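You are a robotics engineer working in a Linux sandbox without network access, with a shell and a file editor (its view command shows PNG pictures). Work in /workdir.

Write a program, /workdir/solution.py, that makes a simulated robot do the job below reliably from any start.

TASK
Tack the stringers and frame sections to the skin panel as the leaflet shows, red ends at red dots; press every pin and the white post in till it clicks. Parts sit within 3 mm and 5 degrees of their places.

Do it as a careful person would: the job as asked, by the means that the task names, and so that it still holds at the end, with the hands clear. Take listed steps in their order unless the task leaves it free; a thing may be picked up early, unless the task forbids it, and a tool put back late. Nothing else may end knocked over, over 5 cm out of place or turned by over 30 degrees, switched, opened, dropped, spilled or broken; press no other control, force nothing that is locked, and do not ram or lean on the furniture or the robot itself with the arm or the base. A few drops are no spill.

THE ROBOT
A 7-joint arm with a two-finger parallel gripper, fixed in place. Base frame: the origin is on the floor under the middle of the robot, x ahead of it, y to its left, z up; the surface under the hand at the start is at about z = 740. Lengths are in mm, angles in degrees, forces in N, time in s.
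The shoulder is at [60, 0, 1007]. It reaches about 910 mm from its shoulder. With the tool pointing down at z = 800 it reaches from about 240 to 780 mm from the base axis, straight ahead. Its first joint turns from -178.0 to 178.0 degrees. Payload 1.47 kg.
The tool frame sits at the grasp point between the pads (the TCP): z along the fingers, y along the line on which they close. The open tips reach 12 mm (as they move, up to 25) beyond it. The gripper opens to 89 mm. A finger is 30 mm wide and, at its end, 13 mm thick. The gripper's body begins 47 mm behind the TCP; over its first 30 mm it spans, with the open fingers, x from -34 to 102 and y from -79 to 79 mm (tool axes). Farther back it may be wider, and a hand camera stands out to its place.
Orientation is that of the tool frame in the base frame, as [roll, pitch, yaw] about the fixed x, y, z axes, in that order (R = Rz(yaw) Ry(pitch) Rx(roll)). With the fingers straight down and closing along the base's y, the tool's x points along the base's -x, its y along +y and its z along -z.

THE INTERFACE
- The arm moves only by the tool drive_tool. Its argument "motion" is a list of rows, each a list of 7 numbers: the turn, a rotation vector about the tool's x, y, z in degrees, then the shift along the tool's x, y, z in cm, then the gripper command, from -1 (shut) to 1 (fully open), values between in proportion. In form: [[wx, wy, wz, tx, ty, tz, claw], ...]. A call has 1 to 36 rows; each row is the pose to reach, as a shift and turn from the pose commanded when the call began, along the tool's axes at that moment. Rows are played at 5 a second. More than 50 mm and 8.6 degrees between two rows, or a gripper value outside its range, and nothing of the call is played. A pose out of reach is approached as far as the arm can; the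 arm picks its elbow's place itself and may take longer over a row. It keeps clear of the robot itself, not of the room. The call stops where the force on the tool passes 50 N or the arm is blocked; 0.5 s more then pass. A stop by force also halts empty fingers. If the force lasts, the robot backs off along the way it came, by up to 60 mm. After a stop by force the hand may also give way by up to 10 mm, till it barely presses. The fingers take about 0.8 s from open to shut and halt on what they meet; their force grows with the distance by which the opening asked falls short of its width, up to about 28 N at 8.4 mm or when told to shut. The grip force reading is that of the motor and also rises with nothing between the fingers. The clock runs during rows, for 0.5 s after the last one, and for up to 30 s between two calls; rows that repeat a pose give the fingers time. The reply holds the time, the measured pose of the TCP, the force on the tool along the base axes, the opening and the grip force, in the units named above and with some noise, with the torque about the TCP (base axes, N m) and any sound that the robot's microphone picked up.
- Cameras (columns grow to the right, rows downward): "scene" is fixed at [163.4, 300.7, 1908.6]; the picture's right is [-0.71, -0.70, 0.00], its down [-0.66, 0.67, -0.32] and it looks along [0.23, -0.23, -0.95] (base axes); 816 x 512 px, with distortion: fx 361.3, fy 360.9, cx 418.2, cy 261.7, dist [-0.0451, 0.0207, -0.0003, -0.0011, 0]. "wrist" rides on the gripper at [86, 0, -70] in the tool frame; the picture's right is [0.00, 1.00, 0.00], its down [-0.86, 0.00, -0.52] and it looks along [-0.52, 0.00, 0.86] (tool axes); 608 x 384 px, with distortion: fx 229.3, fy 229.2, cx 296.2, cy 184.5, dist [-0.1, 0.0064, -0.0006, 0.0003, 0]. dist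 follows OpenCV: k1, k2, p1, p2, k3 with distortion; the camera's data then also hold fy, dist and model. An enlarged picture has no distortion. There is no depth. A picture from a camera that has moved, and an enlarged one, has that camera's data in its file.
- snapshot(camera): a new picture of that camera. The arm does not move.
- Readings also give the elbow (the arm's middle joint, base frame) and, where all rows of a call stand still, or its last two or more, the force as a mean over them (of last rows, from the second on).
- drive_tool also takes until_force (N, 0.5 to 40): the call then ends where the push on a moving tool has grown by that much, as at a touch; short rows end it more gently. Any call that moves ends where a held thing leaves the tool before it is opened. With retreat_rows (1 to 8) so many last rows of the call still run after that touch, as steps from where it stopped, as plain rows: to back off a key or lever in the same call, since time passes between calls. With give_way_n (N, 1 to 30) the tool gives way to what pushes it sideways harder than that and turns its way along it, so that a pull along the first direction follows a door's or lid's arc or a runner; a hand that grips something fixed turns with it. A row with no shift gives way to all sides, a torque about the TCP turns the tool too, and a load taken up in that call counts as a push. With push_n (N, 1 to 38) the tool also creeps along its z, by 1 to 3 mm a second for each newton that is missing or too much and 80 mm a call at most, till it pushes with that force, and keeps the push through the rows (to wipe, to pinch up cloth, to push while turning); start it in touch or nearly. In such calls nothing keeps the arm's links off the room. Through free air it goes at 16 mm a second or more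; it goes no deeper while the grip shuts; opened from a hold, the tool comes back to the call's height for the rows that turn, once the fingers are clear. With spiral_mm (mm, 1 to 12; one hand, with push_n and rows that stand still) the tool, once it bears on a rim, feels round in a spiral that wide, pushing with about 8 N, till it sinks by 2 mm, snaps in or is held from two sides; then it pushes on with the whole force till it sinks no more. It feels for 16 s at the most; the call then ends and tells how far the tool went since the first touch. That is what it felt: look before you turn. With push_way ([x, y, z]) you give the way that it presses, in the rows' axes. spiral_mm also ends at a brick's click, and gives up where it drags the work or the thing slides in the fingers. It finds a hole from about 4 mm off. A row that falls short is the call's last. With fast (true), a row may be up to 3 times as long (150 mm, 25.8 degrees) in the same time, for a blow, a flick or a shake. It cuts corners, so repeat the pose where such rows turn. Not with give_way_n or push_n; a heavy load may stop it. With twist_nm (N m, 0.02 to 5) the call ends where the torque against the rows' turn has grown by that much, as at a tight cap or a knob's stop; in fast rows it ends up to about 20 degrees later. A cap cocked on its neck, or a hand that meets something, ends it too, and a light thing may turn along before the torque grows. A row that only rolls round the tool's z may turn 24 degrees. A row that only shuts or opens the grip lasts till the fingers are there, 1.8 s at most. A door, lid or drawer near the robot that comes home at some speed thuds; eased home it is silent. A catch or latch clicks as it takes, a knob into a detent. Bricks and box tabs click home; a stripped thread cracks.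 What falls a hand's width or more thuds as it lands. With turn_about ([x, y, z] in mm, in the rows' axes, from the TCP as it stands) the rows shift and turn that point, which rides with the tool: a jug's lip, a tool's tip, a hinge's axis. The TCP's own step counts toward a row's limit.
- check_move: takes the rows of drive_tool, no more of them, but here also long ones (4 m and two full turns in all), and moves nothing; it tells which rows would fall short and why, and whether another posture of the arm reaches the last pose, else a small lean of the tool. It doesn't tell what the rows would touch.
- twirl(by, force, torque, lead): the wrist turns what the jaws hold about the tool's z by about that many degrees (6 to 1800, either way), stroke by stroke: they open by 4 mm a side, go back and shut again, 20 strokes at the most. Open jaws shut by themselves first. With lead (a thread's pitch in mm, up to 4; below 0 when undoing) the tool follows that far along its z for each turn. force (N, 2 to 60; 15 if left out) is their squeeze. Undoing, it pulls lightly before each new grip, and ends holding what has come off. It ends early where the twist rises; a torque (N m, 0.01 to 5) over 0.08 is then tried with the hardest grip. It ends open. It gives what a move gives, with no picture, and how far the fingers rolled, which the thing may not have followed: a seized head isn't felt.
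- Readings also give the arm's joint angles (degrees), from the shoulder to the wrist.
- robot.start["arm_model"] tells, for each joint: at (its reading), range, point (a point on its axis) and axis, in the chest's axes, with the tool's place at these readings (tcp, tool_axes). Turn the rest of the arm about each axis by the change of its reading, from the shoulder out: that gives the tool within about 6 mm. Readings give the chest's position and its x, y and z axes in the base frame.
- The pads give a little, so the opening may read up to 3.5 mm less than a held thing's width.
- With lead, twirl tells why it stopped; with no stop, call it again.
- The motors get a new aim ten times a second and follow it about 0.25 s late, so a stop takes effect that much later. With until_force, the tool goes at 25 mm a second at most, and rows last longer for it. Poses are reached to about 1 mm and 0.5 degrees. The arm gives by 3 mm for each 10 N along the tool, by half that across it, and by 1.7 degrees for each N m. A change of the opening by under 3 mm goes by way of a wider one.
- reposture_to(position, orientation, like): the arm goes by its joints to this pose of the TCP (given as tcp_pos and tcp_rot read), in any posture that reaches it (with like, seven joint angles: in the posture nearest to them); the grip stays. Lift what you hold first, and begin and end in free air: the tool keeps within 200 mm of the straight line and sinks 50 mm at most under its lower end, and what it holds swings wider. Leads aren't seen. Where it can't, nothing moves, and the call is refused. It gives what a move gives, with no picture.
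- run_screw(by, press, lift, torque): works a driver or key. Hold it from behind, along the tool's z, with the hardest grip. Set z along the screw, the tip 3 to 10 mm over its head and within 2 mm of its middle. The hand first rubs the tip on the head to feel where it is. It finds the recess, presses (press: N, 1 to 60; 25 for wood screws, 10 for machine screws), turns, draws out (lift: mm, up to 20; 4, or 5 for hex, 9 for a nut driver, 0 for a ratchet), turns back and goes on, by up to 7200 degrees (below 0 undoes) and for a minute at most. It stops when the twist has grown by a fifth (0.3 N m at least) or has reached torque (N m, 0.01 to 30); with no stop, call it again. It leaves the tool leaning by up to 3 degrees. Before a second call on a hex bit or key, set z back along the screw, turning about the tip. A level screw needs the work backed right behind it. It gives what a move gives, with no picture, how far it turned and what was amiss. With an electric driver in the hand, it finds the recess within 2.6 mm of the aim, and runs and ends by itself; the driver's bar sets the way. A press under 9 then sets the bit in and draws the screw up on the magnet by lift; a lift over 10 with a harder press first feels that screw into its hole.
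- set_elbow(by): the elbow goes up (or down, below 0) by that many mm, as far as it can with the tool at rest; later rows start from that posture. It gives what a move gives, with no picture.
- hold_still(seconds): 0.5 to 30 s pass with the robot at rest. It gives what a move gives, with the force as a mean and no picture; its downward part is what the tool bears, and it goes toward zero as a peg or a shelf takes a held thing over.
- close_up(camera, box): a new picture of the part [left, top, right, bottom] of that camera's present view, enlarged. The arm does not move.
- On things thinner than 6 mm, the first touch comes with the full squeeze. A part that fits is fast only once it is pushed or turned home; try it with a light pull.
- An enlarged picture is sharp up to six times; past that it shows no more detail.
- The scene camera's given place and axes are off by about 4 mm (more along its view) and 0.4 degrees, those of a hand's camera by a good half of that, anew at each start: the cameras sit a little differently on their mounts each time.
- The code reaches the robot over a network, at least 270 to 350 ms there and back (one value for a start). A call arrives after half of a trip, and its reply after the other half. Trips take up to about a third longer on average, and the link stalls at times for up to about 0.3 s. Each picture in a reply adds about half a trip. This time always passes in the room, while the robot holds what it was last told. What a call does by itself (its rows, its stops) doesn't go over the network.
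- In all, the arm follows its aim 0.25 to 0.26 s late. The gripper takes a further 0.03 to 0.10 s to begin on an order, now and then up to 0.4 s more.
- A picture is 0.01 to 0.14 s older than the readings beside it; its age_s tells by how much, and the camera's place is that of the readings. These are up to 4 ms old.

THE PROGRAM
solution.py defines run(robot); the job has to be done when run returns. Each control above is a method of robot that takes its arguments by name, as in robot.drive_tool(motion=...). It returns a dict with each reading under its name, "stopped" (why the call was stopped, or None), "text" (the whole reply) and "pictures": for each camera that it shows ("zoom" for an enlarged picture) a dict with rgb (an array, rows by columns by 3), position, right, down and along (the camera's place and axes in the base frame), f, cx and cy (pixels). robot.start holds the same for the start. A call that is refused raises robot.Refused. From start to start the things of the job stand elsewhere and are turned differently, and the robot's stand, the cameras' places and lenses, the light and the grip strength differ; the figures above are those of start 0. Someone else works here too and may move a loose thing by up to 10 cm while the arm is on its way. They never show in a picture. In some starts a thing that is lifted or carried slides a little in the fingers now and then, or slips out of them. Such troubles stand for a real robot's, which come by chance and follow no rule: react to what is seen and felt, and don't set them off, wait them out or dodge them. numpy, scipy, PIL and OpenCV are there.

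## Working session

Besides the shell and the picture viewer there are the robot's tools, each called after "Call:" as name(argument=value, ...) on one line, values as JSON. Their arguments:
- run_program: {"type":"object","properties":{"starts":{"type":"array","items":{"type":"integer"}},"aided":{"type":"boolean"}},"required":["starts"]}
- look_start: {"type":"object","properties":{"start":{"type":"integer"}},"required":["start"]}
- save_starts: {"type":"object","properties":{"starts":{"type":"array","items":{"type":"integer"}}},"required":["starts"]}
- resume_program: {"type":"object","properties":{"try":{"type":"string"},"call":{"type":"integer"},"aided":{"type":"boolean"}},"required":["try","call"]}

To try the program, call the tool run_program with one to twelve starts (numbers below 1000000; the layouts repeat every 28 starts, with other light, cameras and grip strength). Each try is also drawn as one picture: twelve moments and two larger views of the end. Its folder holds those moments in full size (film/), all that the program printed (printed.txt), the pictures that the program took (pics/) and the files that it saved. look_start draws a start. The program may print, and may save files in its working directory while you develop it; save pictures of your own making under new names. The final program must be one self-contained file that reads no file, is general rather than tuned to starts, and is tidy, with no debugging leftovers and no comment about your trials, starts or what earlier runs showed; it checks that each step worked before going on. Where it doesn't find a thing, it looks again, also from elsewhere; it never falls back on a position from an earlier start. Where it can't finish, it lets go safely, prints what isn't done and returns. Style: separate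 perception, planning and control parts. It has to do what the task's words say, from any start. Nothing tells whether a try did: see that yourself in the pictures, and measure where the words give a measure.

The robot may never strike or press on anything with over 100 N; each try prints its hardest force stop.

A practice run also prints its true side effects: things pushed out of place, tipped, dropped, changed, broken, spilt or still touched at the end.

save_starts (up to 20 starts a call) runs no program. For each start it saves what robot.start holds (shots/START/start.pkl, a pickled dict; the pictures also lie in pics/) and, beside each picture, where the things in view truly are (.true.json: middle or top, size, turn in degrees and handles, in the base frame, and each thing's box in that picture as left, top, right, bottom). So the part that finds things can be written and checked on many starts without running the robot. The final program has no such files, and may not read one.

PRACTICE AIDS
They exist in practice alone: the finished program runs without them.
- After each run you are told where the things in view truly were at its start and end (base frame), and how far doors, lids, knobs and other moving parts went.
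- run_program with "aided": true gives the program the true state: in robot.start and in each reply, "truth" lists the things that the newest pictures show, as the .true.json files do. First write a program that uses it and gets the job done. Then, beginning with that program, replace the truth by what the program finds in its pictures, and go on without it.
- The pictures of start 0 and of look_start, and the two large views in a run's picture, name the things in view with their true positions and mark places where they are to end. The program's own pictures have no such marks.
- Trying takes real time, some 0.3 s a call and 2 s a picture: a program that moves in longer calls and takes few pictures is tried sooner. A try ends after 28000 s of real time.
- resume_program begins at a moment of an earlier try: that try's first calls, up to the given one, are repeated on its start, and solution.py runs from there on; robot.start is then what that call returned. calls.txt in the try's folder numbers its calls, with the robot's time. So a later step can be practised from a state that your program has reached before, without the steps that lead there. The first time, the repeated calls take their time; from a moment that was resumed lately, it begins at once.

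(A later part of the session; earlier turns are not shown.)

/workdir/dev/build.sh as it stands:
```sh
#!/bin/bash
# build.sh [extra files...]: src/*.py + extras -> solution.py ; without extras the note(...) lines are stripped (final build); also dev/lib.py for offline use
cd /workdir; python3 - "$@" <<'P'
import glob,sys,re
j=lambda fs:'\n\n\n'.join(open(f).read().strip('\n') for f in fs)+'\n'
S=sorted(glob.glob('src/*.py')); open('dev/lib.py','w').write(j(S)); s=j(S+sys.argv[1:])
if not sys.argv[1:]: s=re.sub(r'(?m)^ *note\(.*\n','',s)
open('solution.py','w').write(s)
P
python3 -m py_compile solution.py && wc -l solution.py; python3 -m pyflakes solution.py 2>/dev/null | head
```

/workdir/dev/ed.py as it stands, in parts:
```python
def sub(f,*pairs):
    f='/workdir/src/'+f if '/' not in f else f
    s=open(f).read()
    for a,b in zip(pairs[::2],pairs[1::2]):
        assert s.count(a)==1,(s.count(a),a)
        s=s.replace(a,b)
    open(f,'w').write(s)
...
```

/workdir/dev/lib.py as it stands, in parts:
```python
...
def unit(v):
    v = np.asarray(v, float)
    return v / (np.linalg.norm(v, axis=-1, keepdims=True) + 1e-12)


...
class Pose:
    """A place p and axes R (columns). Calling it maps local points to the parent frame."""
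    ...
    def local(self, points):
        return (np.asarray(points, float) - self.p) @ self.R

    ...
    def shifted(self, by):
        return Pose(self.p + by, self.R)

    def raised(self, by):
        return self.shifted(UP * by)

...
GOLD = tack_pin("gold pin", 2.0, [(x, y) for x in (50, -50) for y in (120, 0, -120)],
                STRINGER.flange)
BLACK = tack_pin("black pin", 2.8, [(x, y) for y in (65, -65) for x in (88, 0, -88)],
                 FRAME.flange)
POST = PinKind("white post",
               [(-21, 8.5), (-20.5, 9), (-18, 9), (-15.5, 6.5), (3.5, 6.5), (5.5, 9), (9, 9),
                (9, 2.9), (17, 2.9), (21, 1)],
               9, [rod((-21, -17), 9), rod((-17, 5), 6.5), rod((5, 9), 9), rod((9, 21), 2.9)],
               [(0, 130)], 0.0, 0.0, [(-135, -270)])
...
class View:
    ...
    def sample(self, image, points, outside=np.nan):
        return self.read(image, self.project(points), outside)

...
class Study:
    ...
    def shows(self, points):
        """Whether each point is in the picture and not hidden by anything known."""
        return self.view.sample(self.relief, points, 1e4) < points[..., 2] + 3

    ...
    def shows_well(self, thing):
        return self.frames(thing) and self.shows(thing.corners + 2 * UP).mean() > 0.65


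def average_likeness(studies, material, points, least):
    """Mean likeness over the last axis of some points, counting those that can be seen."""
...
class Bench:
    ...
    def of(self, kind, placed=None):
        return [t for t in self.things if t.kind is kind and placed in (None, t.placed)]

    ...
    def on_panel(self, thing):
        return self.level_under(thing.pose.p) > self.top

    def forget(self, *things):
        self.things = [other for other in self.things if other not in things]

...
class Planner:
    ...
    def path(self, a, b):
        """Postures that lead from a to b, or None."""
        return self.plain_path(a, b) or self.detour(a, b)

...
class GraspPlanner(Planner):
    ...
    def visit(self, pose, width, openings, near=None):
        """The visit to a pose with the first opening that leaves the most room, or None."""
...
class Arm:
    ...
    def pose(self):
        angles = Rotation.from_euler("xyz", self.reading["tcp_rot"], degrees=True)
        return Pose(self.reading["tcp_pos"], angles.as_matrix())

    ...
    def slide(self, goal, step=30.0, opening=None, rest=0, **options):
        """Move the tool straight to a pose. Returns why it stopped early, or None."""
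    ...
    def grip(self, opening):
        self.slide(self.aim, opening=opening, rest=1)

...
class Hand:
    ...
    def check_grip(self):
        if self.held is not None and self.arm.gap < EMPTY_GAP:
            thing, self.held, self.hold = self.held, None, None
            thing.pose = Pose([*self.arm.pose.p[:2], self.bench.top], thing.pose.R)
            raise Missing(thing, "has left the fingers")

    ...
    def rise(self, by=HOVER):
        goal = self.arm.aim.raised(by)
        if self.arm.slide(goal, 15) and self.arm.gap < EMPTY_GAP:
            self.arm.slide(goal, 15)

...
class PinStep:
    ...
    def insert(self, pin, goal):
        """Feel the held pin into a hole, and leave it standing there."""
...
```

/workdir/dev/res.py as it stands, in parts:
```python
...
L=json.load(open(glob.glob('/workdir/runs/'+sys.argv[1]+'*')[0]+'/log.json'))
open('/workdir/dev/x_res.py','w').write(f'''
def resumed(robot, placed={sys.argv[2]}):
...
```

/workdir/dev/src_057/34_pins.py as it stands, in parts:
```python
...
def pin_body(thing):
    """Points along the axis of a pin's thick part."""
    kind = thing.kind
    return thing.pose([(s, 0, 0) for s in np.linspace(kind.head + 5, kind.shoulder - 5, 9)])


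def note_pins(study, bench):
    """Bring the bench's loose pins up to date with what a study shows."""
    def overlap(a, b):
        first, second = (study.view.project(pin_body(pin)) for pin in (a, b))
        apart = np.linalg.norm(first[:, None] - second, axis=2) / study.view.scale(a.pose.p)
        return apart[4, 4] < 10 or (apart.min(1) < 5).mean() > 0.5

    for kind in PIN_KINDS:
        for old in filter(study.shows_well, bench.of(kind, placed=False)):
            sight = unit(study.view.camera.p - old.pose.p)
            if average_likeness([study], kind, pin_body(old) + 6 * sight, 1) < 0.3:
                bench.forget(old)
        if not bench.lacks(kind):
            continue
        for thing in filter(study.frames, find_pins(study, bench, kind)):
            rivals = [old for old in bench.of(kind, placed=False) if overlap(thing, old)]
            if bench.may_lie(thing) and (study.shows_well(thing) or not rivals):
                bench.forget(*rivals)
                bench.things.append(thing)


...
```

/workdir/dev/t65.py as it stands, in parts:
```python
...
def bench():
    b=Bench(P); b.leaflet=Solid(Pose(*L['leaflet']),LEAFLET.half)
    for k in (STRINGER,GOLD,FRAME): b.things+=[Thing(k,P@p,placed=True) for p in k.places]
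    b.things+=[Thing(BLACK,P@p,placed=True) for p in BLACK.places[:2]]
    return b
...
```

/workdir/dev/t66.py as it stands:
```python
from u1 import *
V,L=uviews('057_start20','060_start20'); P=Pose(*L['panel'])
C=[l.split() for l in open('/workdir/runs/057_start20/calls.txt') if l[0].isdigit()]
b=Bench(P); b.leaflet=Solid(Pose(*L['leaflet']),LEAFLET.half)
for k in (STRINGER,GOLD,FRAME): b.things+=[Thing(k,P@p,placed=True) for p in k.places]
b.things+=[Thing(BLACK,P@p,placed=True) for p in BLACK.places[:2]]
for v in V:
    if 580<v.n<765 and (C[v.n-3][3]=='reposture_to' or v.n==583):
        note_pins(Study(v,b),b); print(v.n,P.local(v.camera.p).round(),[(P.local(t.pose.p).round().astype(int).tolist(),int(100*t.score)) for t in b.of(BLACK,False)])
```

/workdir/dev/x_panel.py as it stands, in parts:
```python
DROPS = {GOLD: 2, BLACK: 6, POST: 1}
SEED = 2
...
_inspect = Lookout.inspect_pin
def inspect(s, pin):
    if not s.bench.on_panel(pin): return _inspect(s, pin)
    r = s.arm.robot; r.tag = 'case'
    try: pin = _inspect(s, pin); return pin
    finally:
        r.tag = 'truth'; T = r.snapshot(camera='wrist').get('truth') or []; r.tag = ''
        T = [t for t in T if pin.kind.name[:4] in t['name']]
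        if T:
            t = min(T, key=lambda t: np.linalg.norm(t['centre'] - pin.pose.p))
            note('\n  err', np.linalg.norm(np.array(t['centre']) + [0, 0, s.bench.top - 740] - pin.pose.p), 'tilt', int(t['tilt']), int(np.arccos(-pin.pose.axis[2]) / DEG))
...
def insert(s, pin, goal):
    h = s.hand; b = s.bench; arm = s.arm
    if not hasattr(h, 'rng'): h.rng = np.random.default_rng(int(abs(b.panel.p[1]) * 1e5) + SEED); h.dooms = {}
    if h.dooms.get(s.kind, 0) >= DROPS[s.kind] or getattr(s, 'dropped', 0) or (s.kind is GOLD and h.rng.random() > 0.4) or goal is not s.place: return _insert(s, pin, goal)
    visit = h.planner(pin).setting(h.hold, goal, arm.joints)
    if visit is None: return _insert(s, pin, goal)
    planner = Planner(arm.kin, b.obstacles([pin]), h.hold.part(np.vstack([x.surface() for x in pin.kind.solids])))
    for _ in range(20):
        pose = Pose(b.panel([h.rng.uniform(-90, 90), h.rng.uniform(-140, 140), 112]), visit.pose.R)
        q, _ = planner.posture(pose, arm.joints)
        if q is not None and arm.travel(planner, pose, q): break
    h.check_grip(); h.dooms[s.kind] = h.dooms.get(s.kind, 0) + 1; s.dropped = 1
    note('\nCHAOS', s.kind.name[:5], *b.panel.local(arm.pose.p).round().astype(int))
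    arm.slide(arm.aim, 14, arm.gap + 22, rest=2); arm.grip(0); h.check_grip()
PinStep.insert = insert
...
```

```bash
cd /workdir && cat > /tmp/e90.py <<'E'
import sys; sys.path.insert(0,'/workdir/dev')
from ed import *
sub('34_pins.py',
'''def note_pins(study, bench):''',
'''def is_gone(study, pin):
    """Whether a study shows that a pin is not there; pixels that it cannot read tell nothing."""
    points = pin_body(pin) + 6 * unit(study.view.camera.p - pin.pose.p)
    likeness = np.minimum(study.view.sample(study.likeness[pin.kind], points), 1)
    read = study.shows(points) & ~np.isnan(likeness)
    return study.shows_well(pin) and read.mean() > 0.5 and likeness[read].mean() < 0.3


def note_pins(study, bench):''',
'''        for old in filter(study.shows_well, bench.of(kind, placed=False)):
            sight = unit(study.view.camera.p - old.pose.p)
            if average_likeness([study], kind, pin_body(old) + 6 * sight, 1) < 0.3:
                bench.forget(old)
''',
'''        bench.forget(*[old for old in bench.of(kind, placed=False) if is_gone(study, old)])
''')
E
python3 /tmp/e90.py && dev/build.sh && cd dev && time python3 t66.py; cat ../src/25_panel.py | head -70; grep -n "class Bench" -A75 ../src/*.py | cut -d- -f3- | head -110
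```

```text
3129 solution.py
# ======================================================================================
# Perception: the panel, and the hand camera's true mounting
# ======================================================================================

def green_patch(views, z):
    """Points of the largest green area that the views show on a level, within reach."""
    grid = level_grid(Pose(), (-500, 1000), (-900, 900), 3, z)
    green = np.zeros(grid.shape[:2], bool)
    for view in views:
        green |= is_green(view.sample(balanced(view.rgb), grid, 0.0))
    green &= np.linalg.norm(grid[..., :2], axis=-1) < 950
    parts = blobs(cv2.morphologyEx(green.astype(np.uint8), cv2.MORPH_OPEN, disc(5)))
    return grid[parts[0]] if parts and len(parts[0][0]) > 600 else None


def find_panel(view, z):
    """The panel's pose from a view of all of it: its green oblong, turned by the red dots."""
    patch = green_patch([view], z)
    if patch is None:
        return None
    middle, size, angle = cv2.minAreaRect(patch[:, :2].astype(np.float32))
    if abs(np.sort(size) - 2 * np.array(SKIN_HALF)).max() > 25:
        return None
    across = angle * DEG + (0 if size[0] < size[1] else np.pi / 2)
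    redness = tones(balanced(view.rgb))[..., 1]

    def dots_seen(pose):
        return sum(view.sample(redness, level_grid(pose @ Pose(dot), (-7, 7), (-7, 7), 1), 0.0)
                   .max() > 0.23 for dot in RED_DOTS)
    pose = max((Pose([*middle, z], rot_z(across + half)) for half in (0, np.pi)), key=dots_seen)
    return pose if dots_seen(pose) >= 2 else None


def calibrate(views, panel, search):
    """Fit the panel's pose and the camera's mounting error to the skin's holes in all views.

    Returns the pose, the correction and the typical residual in mm.
    """
    sightings = []
    for view in views:
        found = [(hole, find_hole(view, panel @ Pose(hole), 2.6, search)) for hole in SKIN_HOLES]
        found = [(hole, view.project(seen)) for hole, seen in found if seen is not None]
        if len(found) >= 3:
            sightings.append((view, *map(np.array, zip(*found))))
    if not sightings:
        raise Trouble("the skin's holes are not seen")

    def unpack(x):
        return panel.nudged(np.r_[x[:3], 0, 0, x[3] / 200]), Pose(x[4:7], turn(x[7:] / 200))

    def errors(x):
        pose, correction = unpack(x)
        return np.concatenate([
            (view.project(pose(holes), view.given @ correction) - pixels).ravel()
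            / view.scale(pose.p) for view, holes, pixels in sightings])

    def with_prior(x):
        return np.r_[errors(x), x[4:7] * 0.04, x[7:] * 0.1]
    x = least_squares(with_prior, np.zeros(10)).x
    x = least_squares(with_prior, x, loss="cauchy", f_scale=0.25).x
    return (*unpack(x), float(np.median(abs(errors(x)))))


../src/45_paths.py:11:class Bench:
    """What is known of the bench: the panel's pose and every part on it."""

    def __init__(self, panel=None):
        self.panel = panel
        self.leaflet = LEAFLET_ZONE
        self.wood = WOOD_TONE.copy()
        self.things = []
        self.misses = []
        self.failed_grips = []

    @property
    def top(self):
        return self.panel.p[2] + BENCH_Z if self.panel else NOMINAL_BENCH_HEIGHT

    def of(self, kind, placed=None):
        return [t for t in self.things if t.kind is kind and placed in (None, t.placed)]

    def bars(self, placed=None):
        return self.of(STRINGER, placed) + self.of(FRAME, placed)

    def loose(self):
        return [thing for thing in self.things if not thing.placed]

    def lacks(self, kind):
        """How many of a kind are still to be set."""
        return len(kind.places) - len(self.of(kind, placed=True))

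    def may_lie(self, thing):
        """Whether a loose thing can be where it seems: only those in work get on the panel."""
        in_work = next(filter(self.lacks, ORDER), None)
        return thing.kind is in_work or not self.on_panel(thing)

    def on_panel(self, thing):
        return self.level_under(thing.pose.p) > self.top

    def forget(self, *things):
        self.things = [other for other in self.things if other not in things]

    def misses_at(self, thing, since=0):
        """How often a step has failed with a part from the spot where a thing lies."""
        return sum(np.linalg.norm((thing.pose.p - p)[:2]) < 15 for p in self.misses[since:])

    def level_under(self, points):
        """Height of the skin or the bench top, whichever is under each point."""
        on_skin = (abs(self.panel.local(points)[..., :2]) < PANEL_BASE.half[:2]).all(-1)
        return np.where(on_skin, self.panel.p[2], self.top)

    def lies_flat(self, pin):
        p = pin.pose.p
        middle, axis = pin.kind.lying(np.r_[p[:2], self.level_under(p)], pin.pose.axis)
        return np.linalg.norm(middle - p) < 0.3 and np.linalg.norm(axis - pin.pose.axis) < 0.01

    def nearest(self, kind, point, within):
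        """The loose thing of a kind that is nearest to a point, or None."""
        def distance(thing):
            return np.linalg.norm(thing.pose.p - point)
        thing = min(self.of(kind, placed=False), key=distance, default=None)
        return thing if thing and distance(thing) < within else None

    def fixtures(self):
        """The fixed solids; fingertips may come as near to the skin as to the bench top."""
        dowels = [box((x - 3, x + 3), (y - 3, y + 3), (0, 11)) for x, y, _ in DOWELS]
        base = PANEL_BASE.at(Pose((FLOOR_ROOM / 2 - LEAST_ROOM) * UP))
        easel = ([LEAFLET_ZONE] if self.leaflet is LEAFLET_ZONE
                 else [solid.at(self.leaflet.pose) for solid in EASEL])
        solids = [base] + easel + RACKS + SURROUNDINGS + dowels
        return [solid.at(self.panel) for solid in solids]

    def obstacles(self, without=()):
        if self.panel is None:
            unknown = box((-2000, 2000), (-2000, 2000), (0, self.top + 100))
            return Obstacles([unknown], -np.inf)
        loose = [s for thing in self.things if thing not in without for s in thing.solids]
        return Obstacles(self.fixtures() + loose, self.top)
Traceback (most recent call last):
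  File "/workdir/dev/t66.py", line 2, in <module>
    V,L=uviews('057_start20','060_start20'); P=Pose(*L['panel'])
        ~~~~~~^^^^^^^^^^^^^^^^^^^^^^^^^^^^^
  File "/workdir/dev/u1.py", line 8, in uviews
    st=pickle.load(open('shots/20/start.pkl','rb')); mount=Pose(st['tcp_pos'],Rot.from_euler('xyz',st['tcp_rot'],degrees=True).as_matrix()).inverse()@View(st['pictures']['wrist']).camera
                   ~~~~^^^^^^^^^^^^^^^^^^^^^^^^^^^
FileNotFoundError: [Errno 2] No such file or directory: 'shots/20/start.pkl'

real	0m0.642s
user	0m0.731s
sys	0m0.073s
```

```bash
cd /workdir && time python3 dev/t66.py; cat src/60_arm.py
```

```text
581 [  34. -256.  353.] [([-72, -418, -16], 82), ([-85, -508, -16], 88), ([58, -189, -16], 95)]
583 [  34. -256.  353.] [([-85, -508, -16], 88), ([-72, -419, -16], 76), ([57, -189, -16], 93)]
586 [-168. -485.  158.] [([-72, -419, -16], 76), ([57, -189, -16], 93), ([-83, -508, -16], 82)]
589 [   1. -529.  158.] [([-72, -419, -16], 76), ([57, -189, -16], 93), ([-85, -508, -16], 86)]
609 [  30. -193.  158.] [([-72, -419, -16], 76), ([57, -189, -16], 93), ([-85, -508, -16], 86), ([18, -283, -16], 81)]
612 [   6. -370.  157.] [([-72, -419, -16], 76), ([57, -189, -16], 93), ([-85, -508, -16], 86), ([18, -282, -16], 77)]
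646 [ 242. -407.  159.] [([-72, -419, -16], 76), ([57, -189, -16], 93), ([-85, -508, -16], 86), ([18, -282, -16], 77), ([175, -466, -16], 81)]
649 [ 110. -522.  158.] [([-72, -419, -16], 76), ([57, -189, -16], 93), ([-85, -508, -16], 86), ([18, -282, -16], 77), ([176, -465, -16], 88)]
670 [  48. -193.  159.] [([-72, -419, -16], 76), ([57, -189, -16], 93), ([-85, -508, -16], 86), ([18, -282, -16], 77), ([176, -465, -16], 88), ([39, -283, -16], 81)]
673 [  29. -371.  158.] [([-72, -419, -16], 76), ([57, -189, -16], 93), ([-85, -508, -16], 86), ([18, -282, -16], 77), ([176, -465, -16], 88), ([38, -282, -16], 78)]
706 [ -75. -332.  158.] [([57, -189, -16], 93), ([-85, -508, -16], 86), ([18, -282, -16], 77), ([176, -465, -16], 88), ([38, -282, -16], 78), ([-71, -420, -16], 63)]
709 [ -69. -506.  158.] [([57, -189, -16], 93), ([-85, -508, -16], 86), ([18, -282, -16], 77), ([176, -465, -16], 88), ([38, -282, -16], 78), ([-72, -419, -16], 67)]
729 [   8. -367.  158.] [([57, -189, -16], 93), ([-85, -508, -16], 86), ([176, -465, -16], 88), ([38, -282, -16], 78), ([-72, -419, -16], 67), ([20, -281, -16], 79)]
732 [  30. -195.  159.] [([57, -189, -16], 93), ([-85, -508, -16], 86), ([176, -465, -16], 88), ([-72, -419, -16], 67), ([21, -282, -16], 81)]
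# ======================================================================================
# Control: the arm, the gripper and the hand camera
# ======================================================================================

REFUSED = "refused"


class Arm:
    """Moves the robot and keeps track of where it has been told to be."""

    def __init__(self, robot):
        self.robot = robot
        self.kin = Kinematics(robot.start)
        self.reading = robot.start
        self.aim = self.pose
        self.opening = self.gap
        self.heard = ""

    @property
    def pose(self):
        angles = Rotation.from_euler("xyz", self.reading["tcp_rot"], degrees=True)
        return Pose(self.reading["tcp_pos"], angles.as_matrix())

    @property
    def joints(self):
        return np.radians(self.reading["joint angles"])

    @property
    def gap(self):
        return self.reading["finger_gap"]

    def _record(self, reply):
        self.reading = reply
        self.heard += str(reply.get("heard") or "")
        return reply["stopped"]

    def _rows(self, goal, step, opening):
        shift, twist = self.aim.offset(goal)
        count = int(max(np.linalg.norm(shift) / step, np.linalg.norm(twist) / (7 * DEG))) + 1
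        count = min(count, 32)
        claw = float(np.clip((opening + 0.3) / 44.4 - 1, -1, 1)) if opening > 0 else -1.0
        return [[*(twist * t / DEG).tolist(), *(shift * t / 10).tolist(), claw]
                for t in np.arange(1, count + 1) / count]

    def slide(self, goal, step=30.0, opening=None, rest=0, **options):
        """Move the tool straight to a pose. Returns why it stopped early, or None."""
        if opening is not None:
            self.opening = opening
        rows = self._rows(goal, step, self.opening)
        stopped = self._record(self.robot.drive_tool(motion=rows + rows[-1:] * rest, **options))
        if "on the row's line" in str(stopped):
            shift, twist = self.aim.offset(goal)
            share = self.aim.local(self.pose.p) @ shift / max(shift @ shift, 1e-6)
            self.aim = self.aim.nudged(min(share, 1) * np.r_[shift, twist])
        elif stopped or "push_n" in options or "out of reach" in self.reading["text"]:
            self.aim = self.pose
        else:
            self.aim = goal
        return stopped

    def settle(self):
        self._record(self.robot.hold_still(seconds=0.5))

    def grip(self, opening):
        self.slide(self.aim, opening=opening, rest=1)

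    def hop(self, q, pose=None):
        """Go by the joints to a posture. Returns why the arm did not get there, or None."""
        pose = pose or self.kin.tool(q)
        try:
            stopped = self._record(self.robot.reposture_to(
                position=pose.p.tolist(), like=np.degrees(q).tolist(),
                orientation=Rotation.from_matrix(pose.R).as_euler("xyz", degrees=True).tolist()))
        except self.robot.Refused:
            return REFUSED
        self.aim = self.pose if stopped else pose
        return stopped

    def travel(self, planner, pose, q):
        """Go through free air to a pose and posture. Returns whether the arm got there.

        A long hop that is refused is halved; from one that meets something the arm goes back.
        """
        path, halvings = planner.path(self.joints, q), 0
        if path is None:
            self.kin.unreached.append(q)
        while path and halvings < 5:
            before = self.joints
            length = abs(path[0] - before).max()
            failure = (REFUSED if length > 150 * DEG
                       else self.hop(path[0], pose if len(path) == 1 else None))
            if not failure:
                path.pop(0)
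                if not path:
                    return True
            elif failure == REFUSED and length > 25 * DEG:
                halvings += 1
                path.insert(0, (before + path[0]) / 2)
            elif "left the tool" in failure:
                break
            else:
                self.kin.unreached.append(path[0])
                if failure != REFUSED:
                    note('TROUBLE blocked', failure)
                    self.hop(before)
                break
        return False


class HandCamera:
    """Takes enlarged pictures with the wrist camera, placed by the tool's own readings."""

    def __init__(self, arm):
        self.arm = arm
        self.lens = arm.robot.start["pictures"]["wrist"]
        self.mount = arm.pose.inverse() @ View(self.lens).camera
        self.correction = Pose()

    def shoot(self, points):
        """A picture just wide enough for these points."""
        self.arm.settle()
        whole = View(self.lens)
        whole.camera = self.arm.pose @ self.mount
        size = np.array(whole.rgb.shape[1::-1], float)
        seen = np.clip(whole.project(points), 0, size)
        low, high = seen.min(0), seen.max(0)
        half = size / 2 * np.clip(((high - low) / size).max(), 1 / 6, 1)
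        middle = np.clip((low + high) / 2, half, size - half)
        corners = np.r_[np.ceil(middle - half), np.floor(middle + half)].astype(int)
        reply = self.arm.robot.close_up(camera="wrist", box=corners.tolist())
        picture = dict(reply["pictures"]["zoom"], position=whole.camera.p)
        return View(picture, self.correction, self.arm.pose, self.arm.gap)


real	0m6.500s
user	0m6.198s
sys	0m0.549s
```

```bash
cd /workdir && python3 - <<'E'
s=open('dev/x_panel.py').read()
s=s.replace("DROPS = {GOLD: 2, BLACK: 6, POST: 1}","DROPS = {GOLD: 1, BLACK: 4, POST: 1}")
s=s.replace("if not s.bench.on_panel(pin): return _inspect(s, pin)","if (abs(s.bench.panel.local(pin.pose.p)[:2]) > (160, 210)).any(): return _inspect(s, pin)")
s=s.replace("""        pose = Pose(b.panel([h.rng.uniform(-90, 90), h.rng.uniform(-140, 140), 112]), visit.pose.R)
""","""        out = h.rng.uniform(6, 14); side = h.rng.choice([-1, 1])
        spot = [side * (131 + out), h.rng.uniform(-170, 170)] if h.rng.random() < 0.4 else [h.rng.uniform(-120, 120), side * (181 + out)]
        pose = Pose(b.panel([*spot, 70]), visit.pose.R); pose = pose.shifted((pose.p - (pose @ h.hold.part).p) * [1, 1, 0])
""")
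s=s.replace("""    arm.slide(arm.aim, 14, arm.gap + 22, rest=2); arm.grip(0); h.check_grip()""","""    arm.slide(arm.aim.raised(-25), 10, until_force=4); arm.slide(arm.aim, 14, arm.gap + 22, rest=2); h.rise(60); arm.grip(0); h.check_grip()""")
open('dev/x_edge.py','w').write(s)
E
dev/build.sh dev/x_log.py dev/x_job.py dev/x_edge.py; cat dev/notes.sh
```

```text
3283 solution.py
#!/bin/bash
# notes.sh RUN : only the lines with troubles (ALL=1 for everything)
python3 - "$@" <<'P'
import sys,re,glob,os
for run in sys.argv[1:]:
    s=open(sorted(glob.glob('/workdir/runs/'+run+'*'))[0]+'/notes.txt').read()
    s=re.sub(r'(TROUBLE|FURTHER)([^@]*)@(\d+);',lambda m:m[1][0]+'!'+m[2].replace(' a ',' ').replace('is not where it was seen','gone').replace('cannot be gripped where it lies','ungrippable')+'#'+m[3]+';',s)
    s=re.sub(r' @\d+;',';',s)
    print('==',run,'\n'.join(l for l in s.split('\n') if os.environ.get('ALL') or '!' in l or 'roll' in l and ' 100;' not in l or l.startswith('survey') or l.startswith('stands')))
P
```

Call:
run_program(starts=[18,19,20,21,22,23,24,26], aided=true)

```text
start 18: the program ran to its end; ended at 2314 s after 1376 calls; force stops 0; side effects: none; picture: runs/061_start18/film.png
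truly, at the start (base frame, mm): stringer middle [416.0, 202.0, 751.0], turned 0.0 degrees; frame section middle [441.0, -273.0, 760.0], turned -90.0 degrees; stringer middle [416.0, 267.0, 751.0], turned 0.0 degrees; frame section middle [441.0, -345.0, 760.0], turned -90.0 degrees; gold tack pin middle [494.0, 435.0, 746.0], turned -31.0 degrees; gold tack pin middle [238.0, 112.0, 746.0], turned 97.0 degrees; gold tack pin middle [593.0, 151.0, 746.0], turned 4.0 degrees; gold tack pin middle [324.0, 420.0, 746.0], turned 48.0 degrees; gold tack pin middle [235.0, 305.0, 746.0], turned -21.0 degrees; gold tack pin middle [675.0, 272.0, 746.0], turned 38.0 degrees; black tack pin middle [260.0, -251.0, 746.0], turned 39.0 degrees; black tack pin middle [631.0, -495.0, 746.0], turned -18.0 degrees; black tack pin middle [618.0, -332.0, 746.0], turned -145.0 degrees; black tack pin middle [261.0, -449.0, 746.0], turned -128.0 degrees; black tack pin middle [600.0, -234.0, 746.0], turned 136.0 degrees; black tack pin middle [315.0, -315.0, 746.0], turned 107.0 degrees
truly, at the end (base frame, mm): stringer middle [360.0, -38.0, 773.0], turned -90.0 degrees; frame section middle [406.0, 36.0, 782.0], turned -90.0 degrees; stringer middle [460.0, -38.0, 773.0], turned -90.0 degrees; frame section middle [406.0, -94.0, 782.0], turned -90.0 degrees; gold tack pin middle [456.0, 83.0, 775.0], turned -34.0 degrees; gold tack pin middle [355.0, -38.0, 775.0], turned -156.0 degrees; gold tack pin middle [456.0, -37.0, 775.0], turned 148.0 degrees; gold tack pin middle [356.0, 83.0, 775.0], turned 5.0 degrees; gold tack pin middle [355.0, -158.0, 775.0], turned 112.0 degrees; gold tack pin middle [455.0, -157.0, 775.0], turned 96.0 degrees; black tack pin middle [493.0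, -102.0, 775.0], turned 136.0 degrees; black tack pin middle [317.0, 28.0, 775.0], turned -119.0 degrees; black tack pin middle [494.0, 28.0, 775.0], turned -152.0 degrees; black tack pin middle [406.0, 28.0, 775.0], turned 161.0 degrees; black tack pin middle [317.0, -102.0, 775.0], turned 25.0 degrees; black tack pin middle [406.0, -102.0, 775.0], turned 153.0 degrees
All parts are set.
troubles 13
wall 2162 cpu 110 refused 5

start 19: the program ran to its end; ended at 2160 s after 1289 calls; force stops 0; side effects: skin post on the floor; picture: runs/061_start19/film.png
truly, at the start (base frame, mm): stringer middle [486.0, 202.0, 751.0], turned 0.0 degrees; frame section middle [511.0, -274.0, 760.0], turned -90.0 degrees; stringer middle [486.0, 267.0, 751.0], turned 0.0 degrees; frame section middle [511.0, -346.0, 760.0], turned -90.0 degrees; gold tack pin middle [303.0, 113.0, 746.0], turned -17.0 degrees; gold tack pin middle [321.0, 389.0, 746.0], turned -118.0 degrees; gold tack pin middle [386.0, 395.0, 746.0], turned 80.0 degrees; gold tack pin middle [317.0, 326.0, 746.0], turned -175.0 degrees; gold tack pin middle [554.0, 431.0, 746.0], turned -103.0 degrees; gold tack pin middle [406.0, 480.0, 746.0], turned 104.0 degrees; black tack pin middle [688.0, -379.0, 746.0], turned -166.0 degrees; black tack pin middle [331.0, -549.0, 746.0], turned 148.0 degrees; black tack pin middle [692.0, -439.0, 746.0], turned -54.0 degrees; black tack pin middle [553.0, -520.0, 746.0], turned -113.0 degrees; black tack pin middle [361.0, -236.0, 746.0], turned 56.0 degrees; black tack pin middle [377.0, -494.0, 746.0], turned -78.0 degrees
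truly, at the end (base frame, mm): stringer middle [531.0, -38.0, 773.0], turned -90.0 degrees; frame section middle [476.0, 36.0, 782.0], turned -90.0 degrees; stringer middle [431.0, -37.0, 773.0], turned -90.0 degrees; frame section middle [477.0, -94.0, 782.0], turned -90.0 degrees; gold tack pin middle [426.0, -38.0, 775.0], turned -80.0 degrees; gold tack pin middle [526.0, 82.0, 775.0], turned 71.0 degrees; gold tack pin middle [426.0, -158.0, 775.0], turned 75.0 degrees; gold tack pin middle [526.0, -38.0, 775.0], turned 111.0 degrees; gold tack pin middle [526.0, -158.0, 775.0], turned -144.0 degrees; gold tack pin middle [426.0, 82.0, 775.0], turned 65.0 degrees; black tack pin middle [564.0, 27.0, 775.0], turned -151.0 degrees; black tack pin middle [564.0, -103.0, 775.0], turned 45.0 degrees; black tack pin middle [388.0, -103.0, 775.0], turned -45.0 degrees; black tack pin middle [476.0, 27.0, 775.0], turned -162.0 degrees; black tack pin middle [476.0, -102.0, 775.0], turned -115.0 degrees; black tack pin middle [388.0, 27.0, 775.0], turned 125.0 degrees
All parts are set.
troubles 9
wall 2053 cpu 158 refused 2

start 20: the program ran to its end; ended at 2290 s after 1348 calls; force stops 0; side effects: none; picture: runs/061_start20/film.png
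truly, at the start (base frame, mm): stringer middle [416.0, 202.0, 751.0], turned 0.0 degrees; frame section middle [440.0, -274.0, 760.0], turned -90.0 degrees; stringer middle [416.0, 267.0, 751.0], turned 0.0 degrees; frame section middle [440.0, -346.0, 760.0], turned -90.0 degrees; gold tack pin middle [258.0, 54.0, 746.0], turned -41.0 degrees; gold tack pin middle [272.0, 375.0, 746.0], turned -106.0 degrees; gold tack pin middle [495.0, 407.0, 746.0], turned -47.0 degrees; gold tack pin middle [578.0, 438.0, 746.0], turned 146.0 degrees; gold tack pin middle [355.0, 467.0, 746.0], turned 77.0 degrees; gold tack pin middle [343.0, 400.0, 746.0], turned 32.0 degrees; black tack pin middle [321.0, -545.0, 746.0], turned -16.0 degrees; black tack pin middle [410.0, -507.0, 746.0], turned -89.0 degrees; black tack pin middle [622.0, -329.0, 746.0], turned 133.0 degrees; black tack pin middle [676.0, -417.0, 746.0], turned -116.0 degrees; black tack pin middle [334.0, -456.0, 746.0], turned -87.0 degrees; black tack pin middle [581.0, -503.0, 746.0], turned 41.0 degrees
truly, at the end (base frame, mm): stringer middle [460.0, -38.0, 773.0], turned -90.0 degrees; frame section middle [406.0, 37.0, 782.0], turned -90.0 degrees; stringer middle [360.0, -37.0, 773.0], turned -90.0 degrees; frame section middle [406.0, -94.0, 782.0], turned -90.0 degrees; gold tack pin middle [355.0, -38.0, 775.0], turned 135.0 degrees; gold tack pin middle [355.0, 83.0, 775.0], turned 154.0 degrees; gold tack pin middle [456.0, -38.0, 775.0], turned 97.0 degrees; gold tack pin middle [455.0, -157.0, 775.0], turned 99.0 degrees; gold tack pin middle [355.0, -158.0, 775.0], turned -122.0 degrees; gold tack pin middle [456.0, 82.0, 775.0], turned -105.0 degrees; black tack pin middle [406.0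, 27.0, 775.0], turned -64.0 degrees; black tack pin middle [494.0, -103.0, 775.0], turned 15.0 degrees; black tack pin middle [318.0, 28.0, 775.0], turned 36.0 degrees; black tack pin middle [494.0, 27.0, 775.0], turned -151.0 degrees; black tack pin middle [406.0, -102.0, 775.0], turned -175.0 degrees; black tack pin middle [171.0, 103.0, 52.0], turned 102.0 degrees
All parts are set.
troubles 12
wall 2248 cpu 106 refused 3

start 21: the program ran to its end; ended at 2703 s after 1475 calls; force stops 1, the hardest at 50 N; side effects: none; picture: runs/061_start21/film.png
truly, at the start (base frame, mm): stringer middle [522.0, 308.0, 751.0], turned 0.0 degrees; frame section middle [547.0, -167.0, 760.0], turned -90.0 degrees; stringer middle [522.0, 373.0, 751.0], turned 0.0 degrees; frame section middle [547.0, -239.0, 760.0], turned -90.0 degrees; gold tack pin middle [676.0, 453.0, 746.0], turned -177.0 degrees; gold tack pin middle [338.0, 216.0, 746.0], turned 76.0 degrees; gold tack pin middle [417.0, 507.0, 746.0], turned 77.0 degrees; gold tack pin middle [700.0, 279.0, 746.0], turned 134.0 degrees; gold tack pin middle [348.0, 521.0, 746.0], turned 44.0 degrees; gold tack pin middle [374.0, 594.0, 746.0], turned -50.0 degrees; black tack pin middle [492.0, -427.0, 746.0], turned 54.0 degrees; black tack pin middle [360.0, 125.0, 746.0], turned 3.0 degrees; black tack pin middle [375.0, -258.0, 746.0], turned 33.0 degrees; black tack pin middle [351.0, -120.0, 746.0], turned -26.0 degrees; black tack pin middle [325.0, -170.0, 746.0], turned -165.0 degrees; black tack pin middle [424.0, -393.0, 746.0], turned 100.0 degrees
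truly, at the end (base frame, mm): stringer middle [566.0, 68.0, 773.0], turned -90.0 degrees; frame section middle [511.0, 142.0, 782.0], turned -90.0 degrees; stringer middle [466.0, 68.0, 773.0], turned -90.0 degrees; frame section middle [512.0, 13.0, 782.0], turned -90.0 degrees; gold tack pin middle [462.0, 69.0, 775.0], turned 27.0 degrees; gold tack pin middle [562.0, -51.0, 775.0], turned 131.0 degrees; gold tack pin middle [562.0, 69.0, 775.0], turned 85.0 degrees; gold tack pin middle [462.0, 189.0, 775.0], turned 102.0 degrees; gold tack pin middle [462.0, -52.0, 775.0], turned -74.0 degrees; gold tack pin middle [562.0, 189.0, 775.0], turned 72.0 degrees; black tack pin middle [424.0, 134.0, 775.0], turned -85.0 degrees; black tack pin middle [512.0, 4.0, 775.0], turned -148.0 degrees; black tack pin middle [599.0, 134.0, 775.0], turned -150.0 degrees; black tack pin middle [424.0, 4.0, 775.0], turned 35.0 degrees; black tack pin middle [600.0, 4.0, 775.0], turned -101.0 degrees; black tack pin middle [512.0, 134.0, 775.0], turned -45.0 degrees
All parts are set.
troubles 10
wall 2449 cpu 212 refused 0

start 22: the program ran to its end; ended at 2218 s after 1367 calls; force stops 0; side effects: skin post on the floor; picture: runs/061_start22/film.png
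truly, at the start (base frame, mm): stringer middle [557.0, 273.0, 751.0], turned 0.0 degrees; frame section middle [582.0, -203.0, 760.0], turned -90.0 degrees; stringer middle [557.0, 338.0, 751.0], turned 0.0 degrees; frame section middle [582.0, -275.0, 760.0], turned -90.0 degrees; gold tack pin middle [361.0, 355.0, 746.0], turned -78.0 degrees; gold tack pin middle [367.0, 399.0, 746.0], turned 28.0 degrees; gold tack pin middle [636.0, 487.0, 746.0], turned -123.0 degrees; gold tack pin middle [487.0, 519.0, 746.0], turned 176.0 degrees; gold tack pin middle [385.0, 445.0, 746.0], turned 19.0 degrees; gold tack pin middle [419.0, 494.0, 746.0], turned -70.0 degrees; black tack pin middle [622.0, -457.0, 746.0], turned -104.0 degrees; black tack pin middle [382.0, -168.0, 746.0], turned -139.0 degrees; black tack pin middle [413.0, -376.0, 746.0], turned -8.0 degrees; black tack pin middle [750.0, -230.0, 746.0], turned -35.0 degrees; black tack pin middle [379.0, -294.0, 746.0], turned -129.0 degrees; black tack pin middle [459.0, -452.0, 746.0], turned 155.0 degrees
truly, at the end (base frame, mm): stringer middle [601.0, 33.0, 773.0], turned -90.0 degrees; frame section middle [547.0, 107.0, 782.0], turned -90.0 degrees; stringer middle [501.0, 33.0, 773.0], turned -90.0 degrees; frame section middle [547.0, -23.0, 782.0], turned -90.0 degrees; gold tack pin middle [597.0, 153.0, 775.0], turned 57.0 degrees; gold tack pin middle [597.0, 33.0, 775.0], turned 70.0 degrees; gold tack pin middle [497.0, 33.0, 775.0], turned 59.0 degrees; gold tack pin middle [497.0, 153.0, 775.0], turned 63.0 degrees; gold tack pin middle [597.0, -87.0, 775.0], turned 111.0 degrees; gold tack pin middle [497.0, -87.0, 775.0], turned -164.0 degrees; black tack pin middle [547.0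, -32.0, 775.0], turned -86.0 degrees; black tack pin middle [459.0, 98.0, 775.0], turned 167.0 degrees; black tack pin middle [547.0, 98.0, 775.0], turned 36.0 degrees; black tack pin middle [635.0, -32.0, 775.0], turned -164.0 degrees; black tack pin middle [635.0, 98.0, 775.0], turned -134.0 degrees
All parts are set.
troubles 16
wall 2159 cpu 139 refused 0

start 23: the program ran to its end; ended at 1844 s after 1080 calls; force stops 0; side effects: none; picture: runs/061_start23/film.png
truly, at the start (base frame, mm): stringer middle [522.0, 167.0, 751.0], turned 0.0 degrees; frame section middle [547.0, -309.0, 760.0], turned -90.0 degrees; stringer middle [522.0, 232.0, 751.0], turned 0.0 degrees; frame section middle [547.0, -381.0, 760.0], turned -90.0 degrees; gold tack pin middle [697.0, 390.0, 746.0], turned 152.0 degrees; gold tack pin middle [326.0, 347.0, 746.0], turned 124.0 degrees; gold tack pin middle [423.0, 432.0, 746.0], turned -4.0 degrees; gold tack pin middle [341.0, 272.0, 746.0], turned 148.0 degrees; gold tack pin middle [772.0, 235.0, 746.0], turned -45.0 degrees; gold tack pin middle [619.0, 418.0, 746.0], turned 166.0 degrees; black tack pin middle [357.0, -550.0, 746.0], turned 27.0 degrees; black tack pin middle [690.0, -434.0, 746.0], turned 40.0 degrees; black tack pin middle [487.0, -512.0, 746.0], turned 37.0 degrees; black tack pin middle [769.0, -472.0, 746.0], turned 144.0 degrees; black tack pin middle [444.0, -570.0, 746.0], turned 156.0 degrees; black tack pin middle [382.0, -407.0, 746.0], turned -25.0 degrees
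truly, at the end (base frame, mm): stringer middle [566.0, -73.0, 773.0], turned -90.0 degrees; frame section middle [512.0, 1.0, 782.0], turned -90.0 degrees; stringer middle [466.0, -73.0, 773.0], turned -90.0 degrees; frame section middle [512.0, -129.0, 782.0], turned -90.0 degrees; gold tack pin middle [462.0, -193.0, 775.0], turned 74.0 degrees; gold tack pin middle [562.0, -73.0, 775.0], turned 113.0 degrees; gold tack pin middle [562.0, 47.0, 775.0], turned 69.0 degrees; gold tack pin middle [562.0, -193.0, 775.0], turned 107.0 degrees; gold tack pin middle [462.0, -73.0, 775.0], turned 112.0 degrees; gold tack pin middle [462.0, 47.0, 775.0], turned 56.0 degrees; black tack pin middle [512.0, -8.0, 775.0], turned -145.0 degrees; black tack pin middle [600.0, -138.0, 775.0], turned 16.0 degrees; black tack pin middle [423.0, -138.0, 775.0], turned -55.0 degrees; black tack pin middle [512.0, -138.0, 775.0], turned -115.0 degrees; black tack pin middle [600.0, -8.0, 775.0], turned 15.0 degrees; black tack pin middle [424.0, -8.0, 775.0], turned 66.0 degrees
All parts are set.
troubles 5
wall 1697 cpu 85 refused 0

start 24: the program ran to its end; ended at 2161 s after 1314 calls; force stops 0; side effects: skin black3 on the floor; picture: runs/061_start24/film.png
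truly, at the start (base frame, mm): stringer middle [522.0, 167.0, 751.0], turned 0.0 degrees; frame section middle [547.0, -309.0, 760.0], turned -90.0 degrees; stringer middle [522.0, 232.0, 751.0], turned 0.0 degrees; frame section middle [546.0, -381.0, 760.0], turned -90.0 degrees; gold tack pin middle [464.0, 413.0, 746.0], turned -2.0 degrees; gold tack pin middle [319.0, 251.0, 746.0], turned 153.0 degrees; gold tack pin middle [607.0, 359.0, 746.0], turned -100.0 degrees; gold tack pin middle [753.0, 401.0, 746.0], turned -57.0 degrees; gold tack pin middle [699.0, 292.0, 746.0], turned 16.0 degrees; gold tack pin middle [662.0, 326.0, 746.0], turned -82.0 degrees; black tack pin middle [423.0, -487.0, 746.0], turned -75.0 degrees; black tack pin middle [452.0, -526.0, 746.0], turned 136.0 degrees; black tack pin middle [422.0, -339.0, 746.0], turned 81.0 degrees; black tack pin middle [685.0, -449.0, 746.0], turned 123.0 degrees; black tack pin middle [437.0, -430.0, 746.0], turned -80.0 degrees; black tack pin middle [644.0, -493.0, 746.0], turned 73.0 degrees
truly, at the end (base frame, mm): stringer middle [566.0, -73.0, 773.0], turned -90.0 degrees; frame section middle [512.0, 1.0, 782.0], turned -90.0 degrees; stringer middle [466.0, -73.0, 773.0], turned -90.0 degrees; frame section middle [511.0, -129.0, 782.0], turned -90.0 degrees; gold tack pin middle [462.0, 47.0, 775.0], turned 127.0 degrees; gold tack pin middle [562.0, 47.0, 775.0], turned 69.0 degrees; gold tack pin middle [462.0, -193.0, 775.0], turned -134.0 degrees; gold tack pin middle [561.0, -193.0, 775.0], turned 111.0 degrees; gold tack pin middle [562.0, -73.0, 775.0], turned 112.0 degrees; gold tack pin middle [462.0, -73.0, 775.0], turned 5.0 degrees; black tack pin middle [600.0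, -138.0, 775.0], turned -98.0 degrees; black tack pin middle [511.0, -138.0, 775.0], turned 175.0 degrees; black tack pin middle [599.0, -8.0, 775.0], turned 134.0 degrees; black tack pin middle [-48.0, -393.0, 6.0], turned 100.0 degrees; black tack pin middle [424.0, -8.0, 775.0], turned -55.0 degrees; black tack pin middle [512.0, -8.0, 775.0], turned 126.0 degrees
All parts are set.
troubles 9
wall 2049 cpu 108 refused 0

start 26: the program ran to its end; ended at 1837 s after 1072 calls; force stops 0; side effects: none; picture: runs/061_start26/film.png
truly, at the start (base frame, mm): stringer middle [451.0, 237.0, 751.0], turned 0.0 degrees; frame section middle [476.0, -238.0, 760.0], turned -90.0 degrees; stringer middle [451.0, 302.0, 751.0], turned 0.0 degrees; frame section middle [476.0, -310.0, 760.0], turned -90.0 degrees; gold tack pin middle [280.0, 149.0, 746.0], turned 59.0 degrees; gold tack pin middle [272.0, 455.0, 746.0], turned -62.0 degrees; gold tack pin middle [608.0, 467.0, 746.0], turned -173.0 degrees; gold tack pin middle [376.0, 480.0, 746.0], turned 72.0 degrees; gold tack pin middle [258.0, 264.0, 746.0], turned -101.0 degrees; gold tack pin middle [652.0, 411.0, 746.0], turned -133.0 degrees; black tack pin middle [253.0, -156.0, 746.0], turned 62.0 degrees; black tack pin middle [287.0, -203.0, 746.0], turned -1.0 degrees; black tack pin middle [582.0, -371.0, 746.0], turned -21.0 degrees; black tack pin middle [679.0, -327.0, 746.0], turned 129.0 degrees; black tack pin middle [334.0, -467.0, 746.0], turned -91.0 degrees; black tack pin middle [268.0, -425.0, 746.0], turned 119.0 degrees
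truly, at the end (base frame, mm): stringer middle [495.0, -3.0, 773.0], turned -90.0 degrees; frame section middle [441.0, -59.0, 782.0], turned -90.0 degrees; stringer middle [395.0, -3.0, 773.0], turned -90.0 degrees; frame section middle [441.0, 72.0, 782.0], turned -90.0 degrees; gold tack pin middle [391.0, -122.0, 775.0], turned 116.0 degrees; gold tack pin middle [491.0, -122.0, 775.0], turned 36.0 degrees; gold tack pin middle [391.0, -2.0, 775.0], turned 86.0 degrees; gold tack pin middle [491.0, 118.0, 775.0], turned 67.0 degrees; gold tack pin middle [391.0, 118.0, 775.0], turned 65.0 degrees; gold tack pin middle [491.0, -2.0, 775.0], turned 70.0 degrees; black tack pin middle [441.0, 63.0, 775.0], turned -167.0 degrees; black tack pin middle [441.0, -67.0, 775.0], turned 66.0 degrees; black tack pin middle [353.0, 63.0, 775.0], turned 174.0 degrees; black tack pin middle [529.0, -67.0, 775.0], turned 49.0 degrees; black tack pin middle [529.0, 63.0, 775.0], turned -151.0 degrees; black tack pin middle [353.0, -67.0, 775.0], turned -125.0 degrees
All parts are set.
troubles 7
wall 1695 cpu 79 refused 2
```

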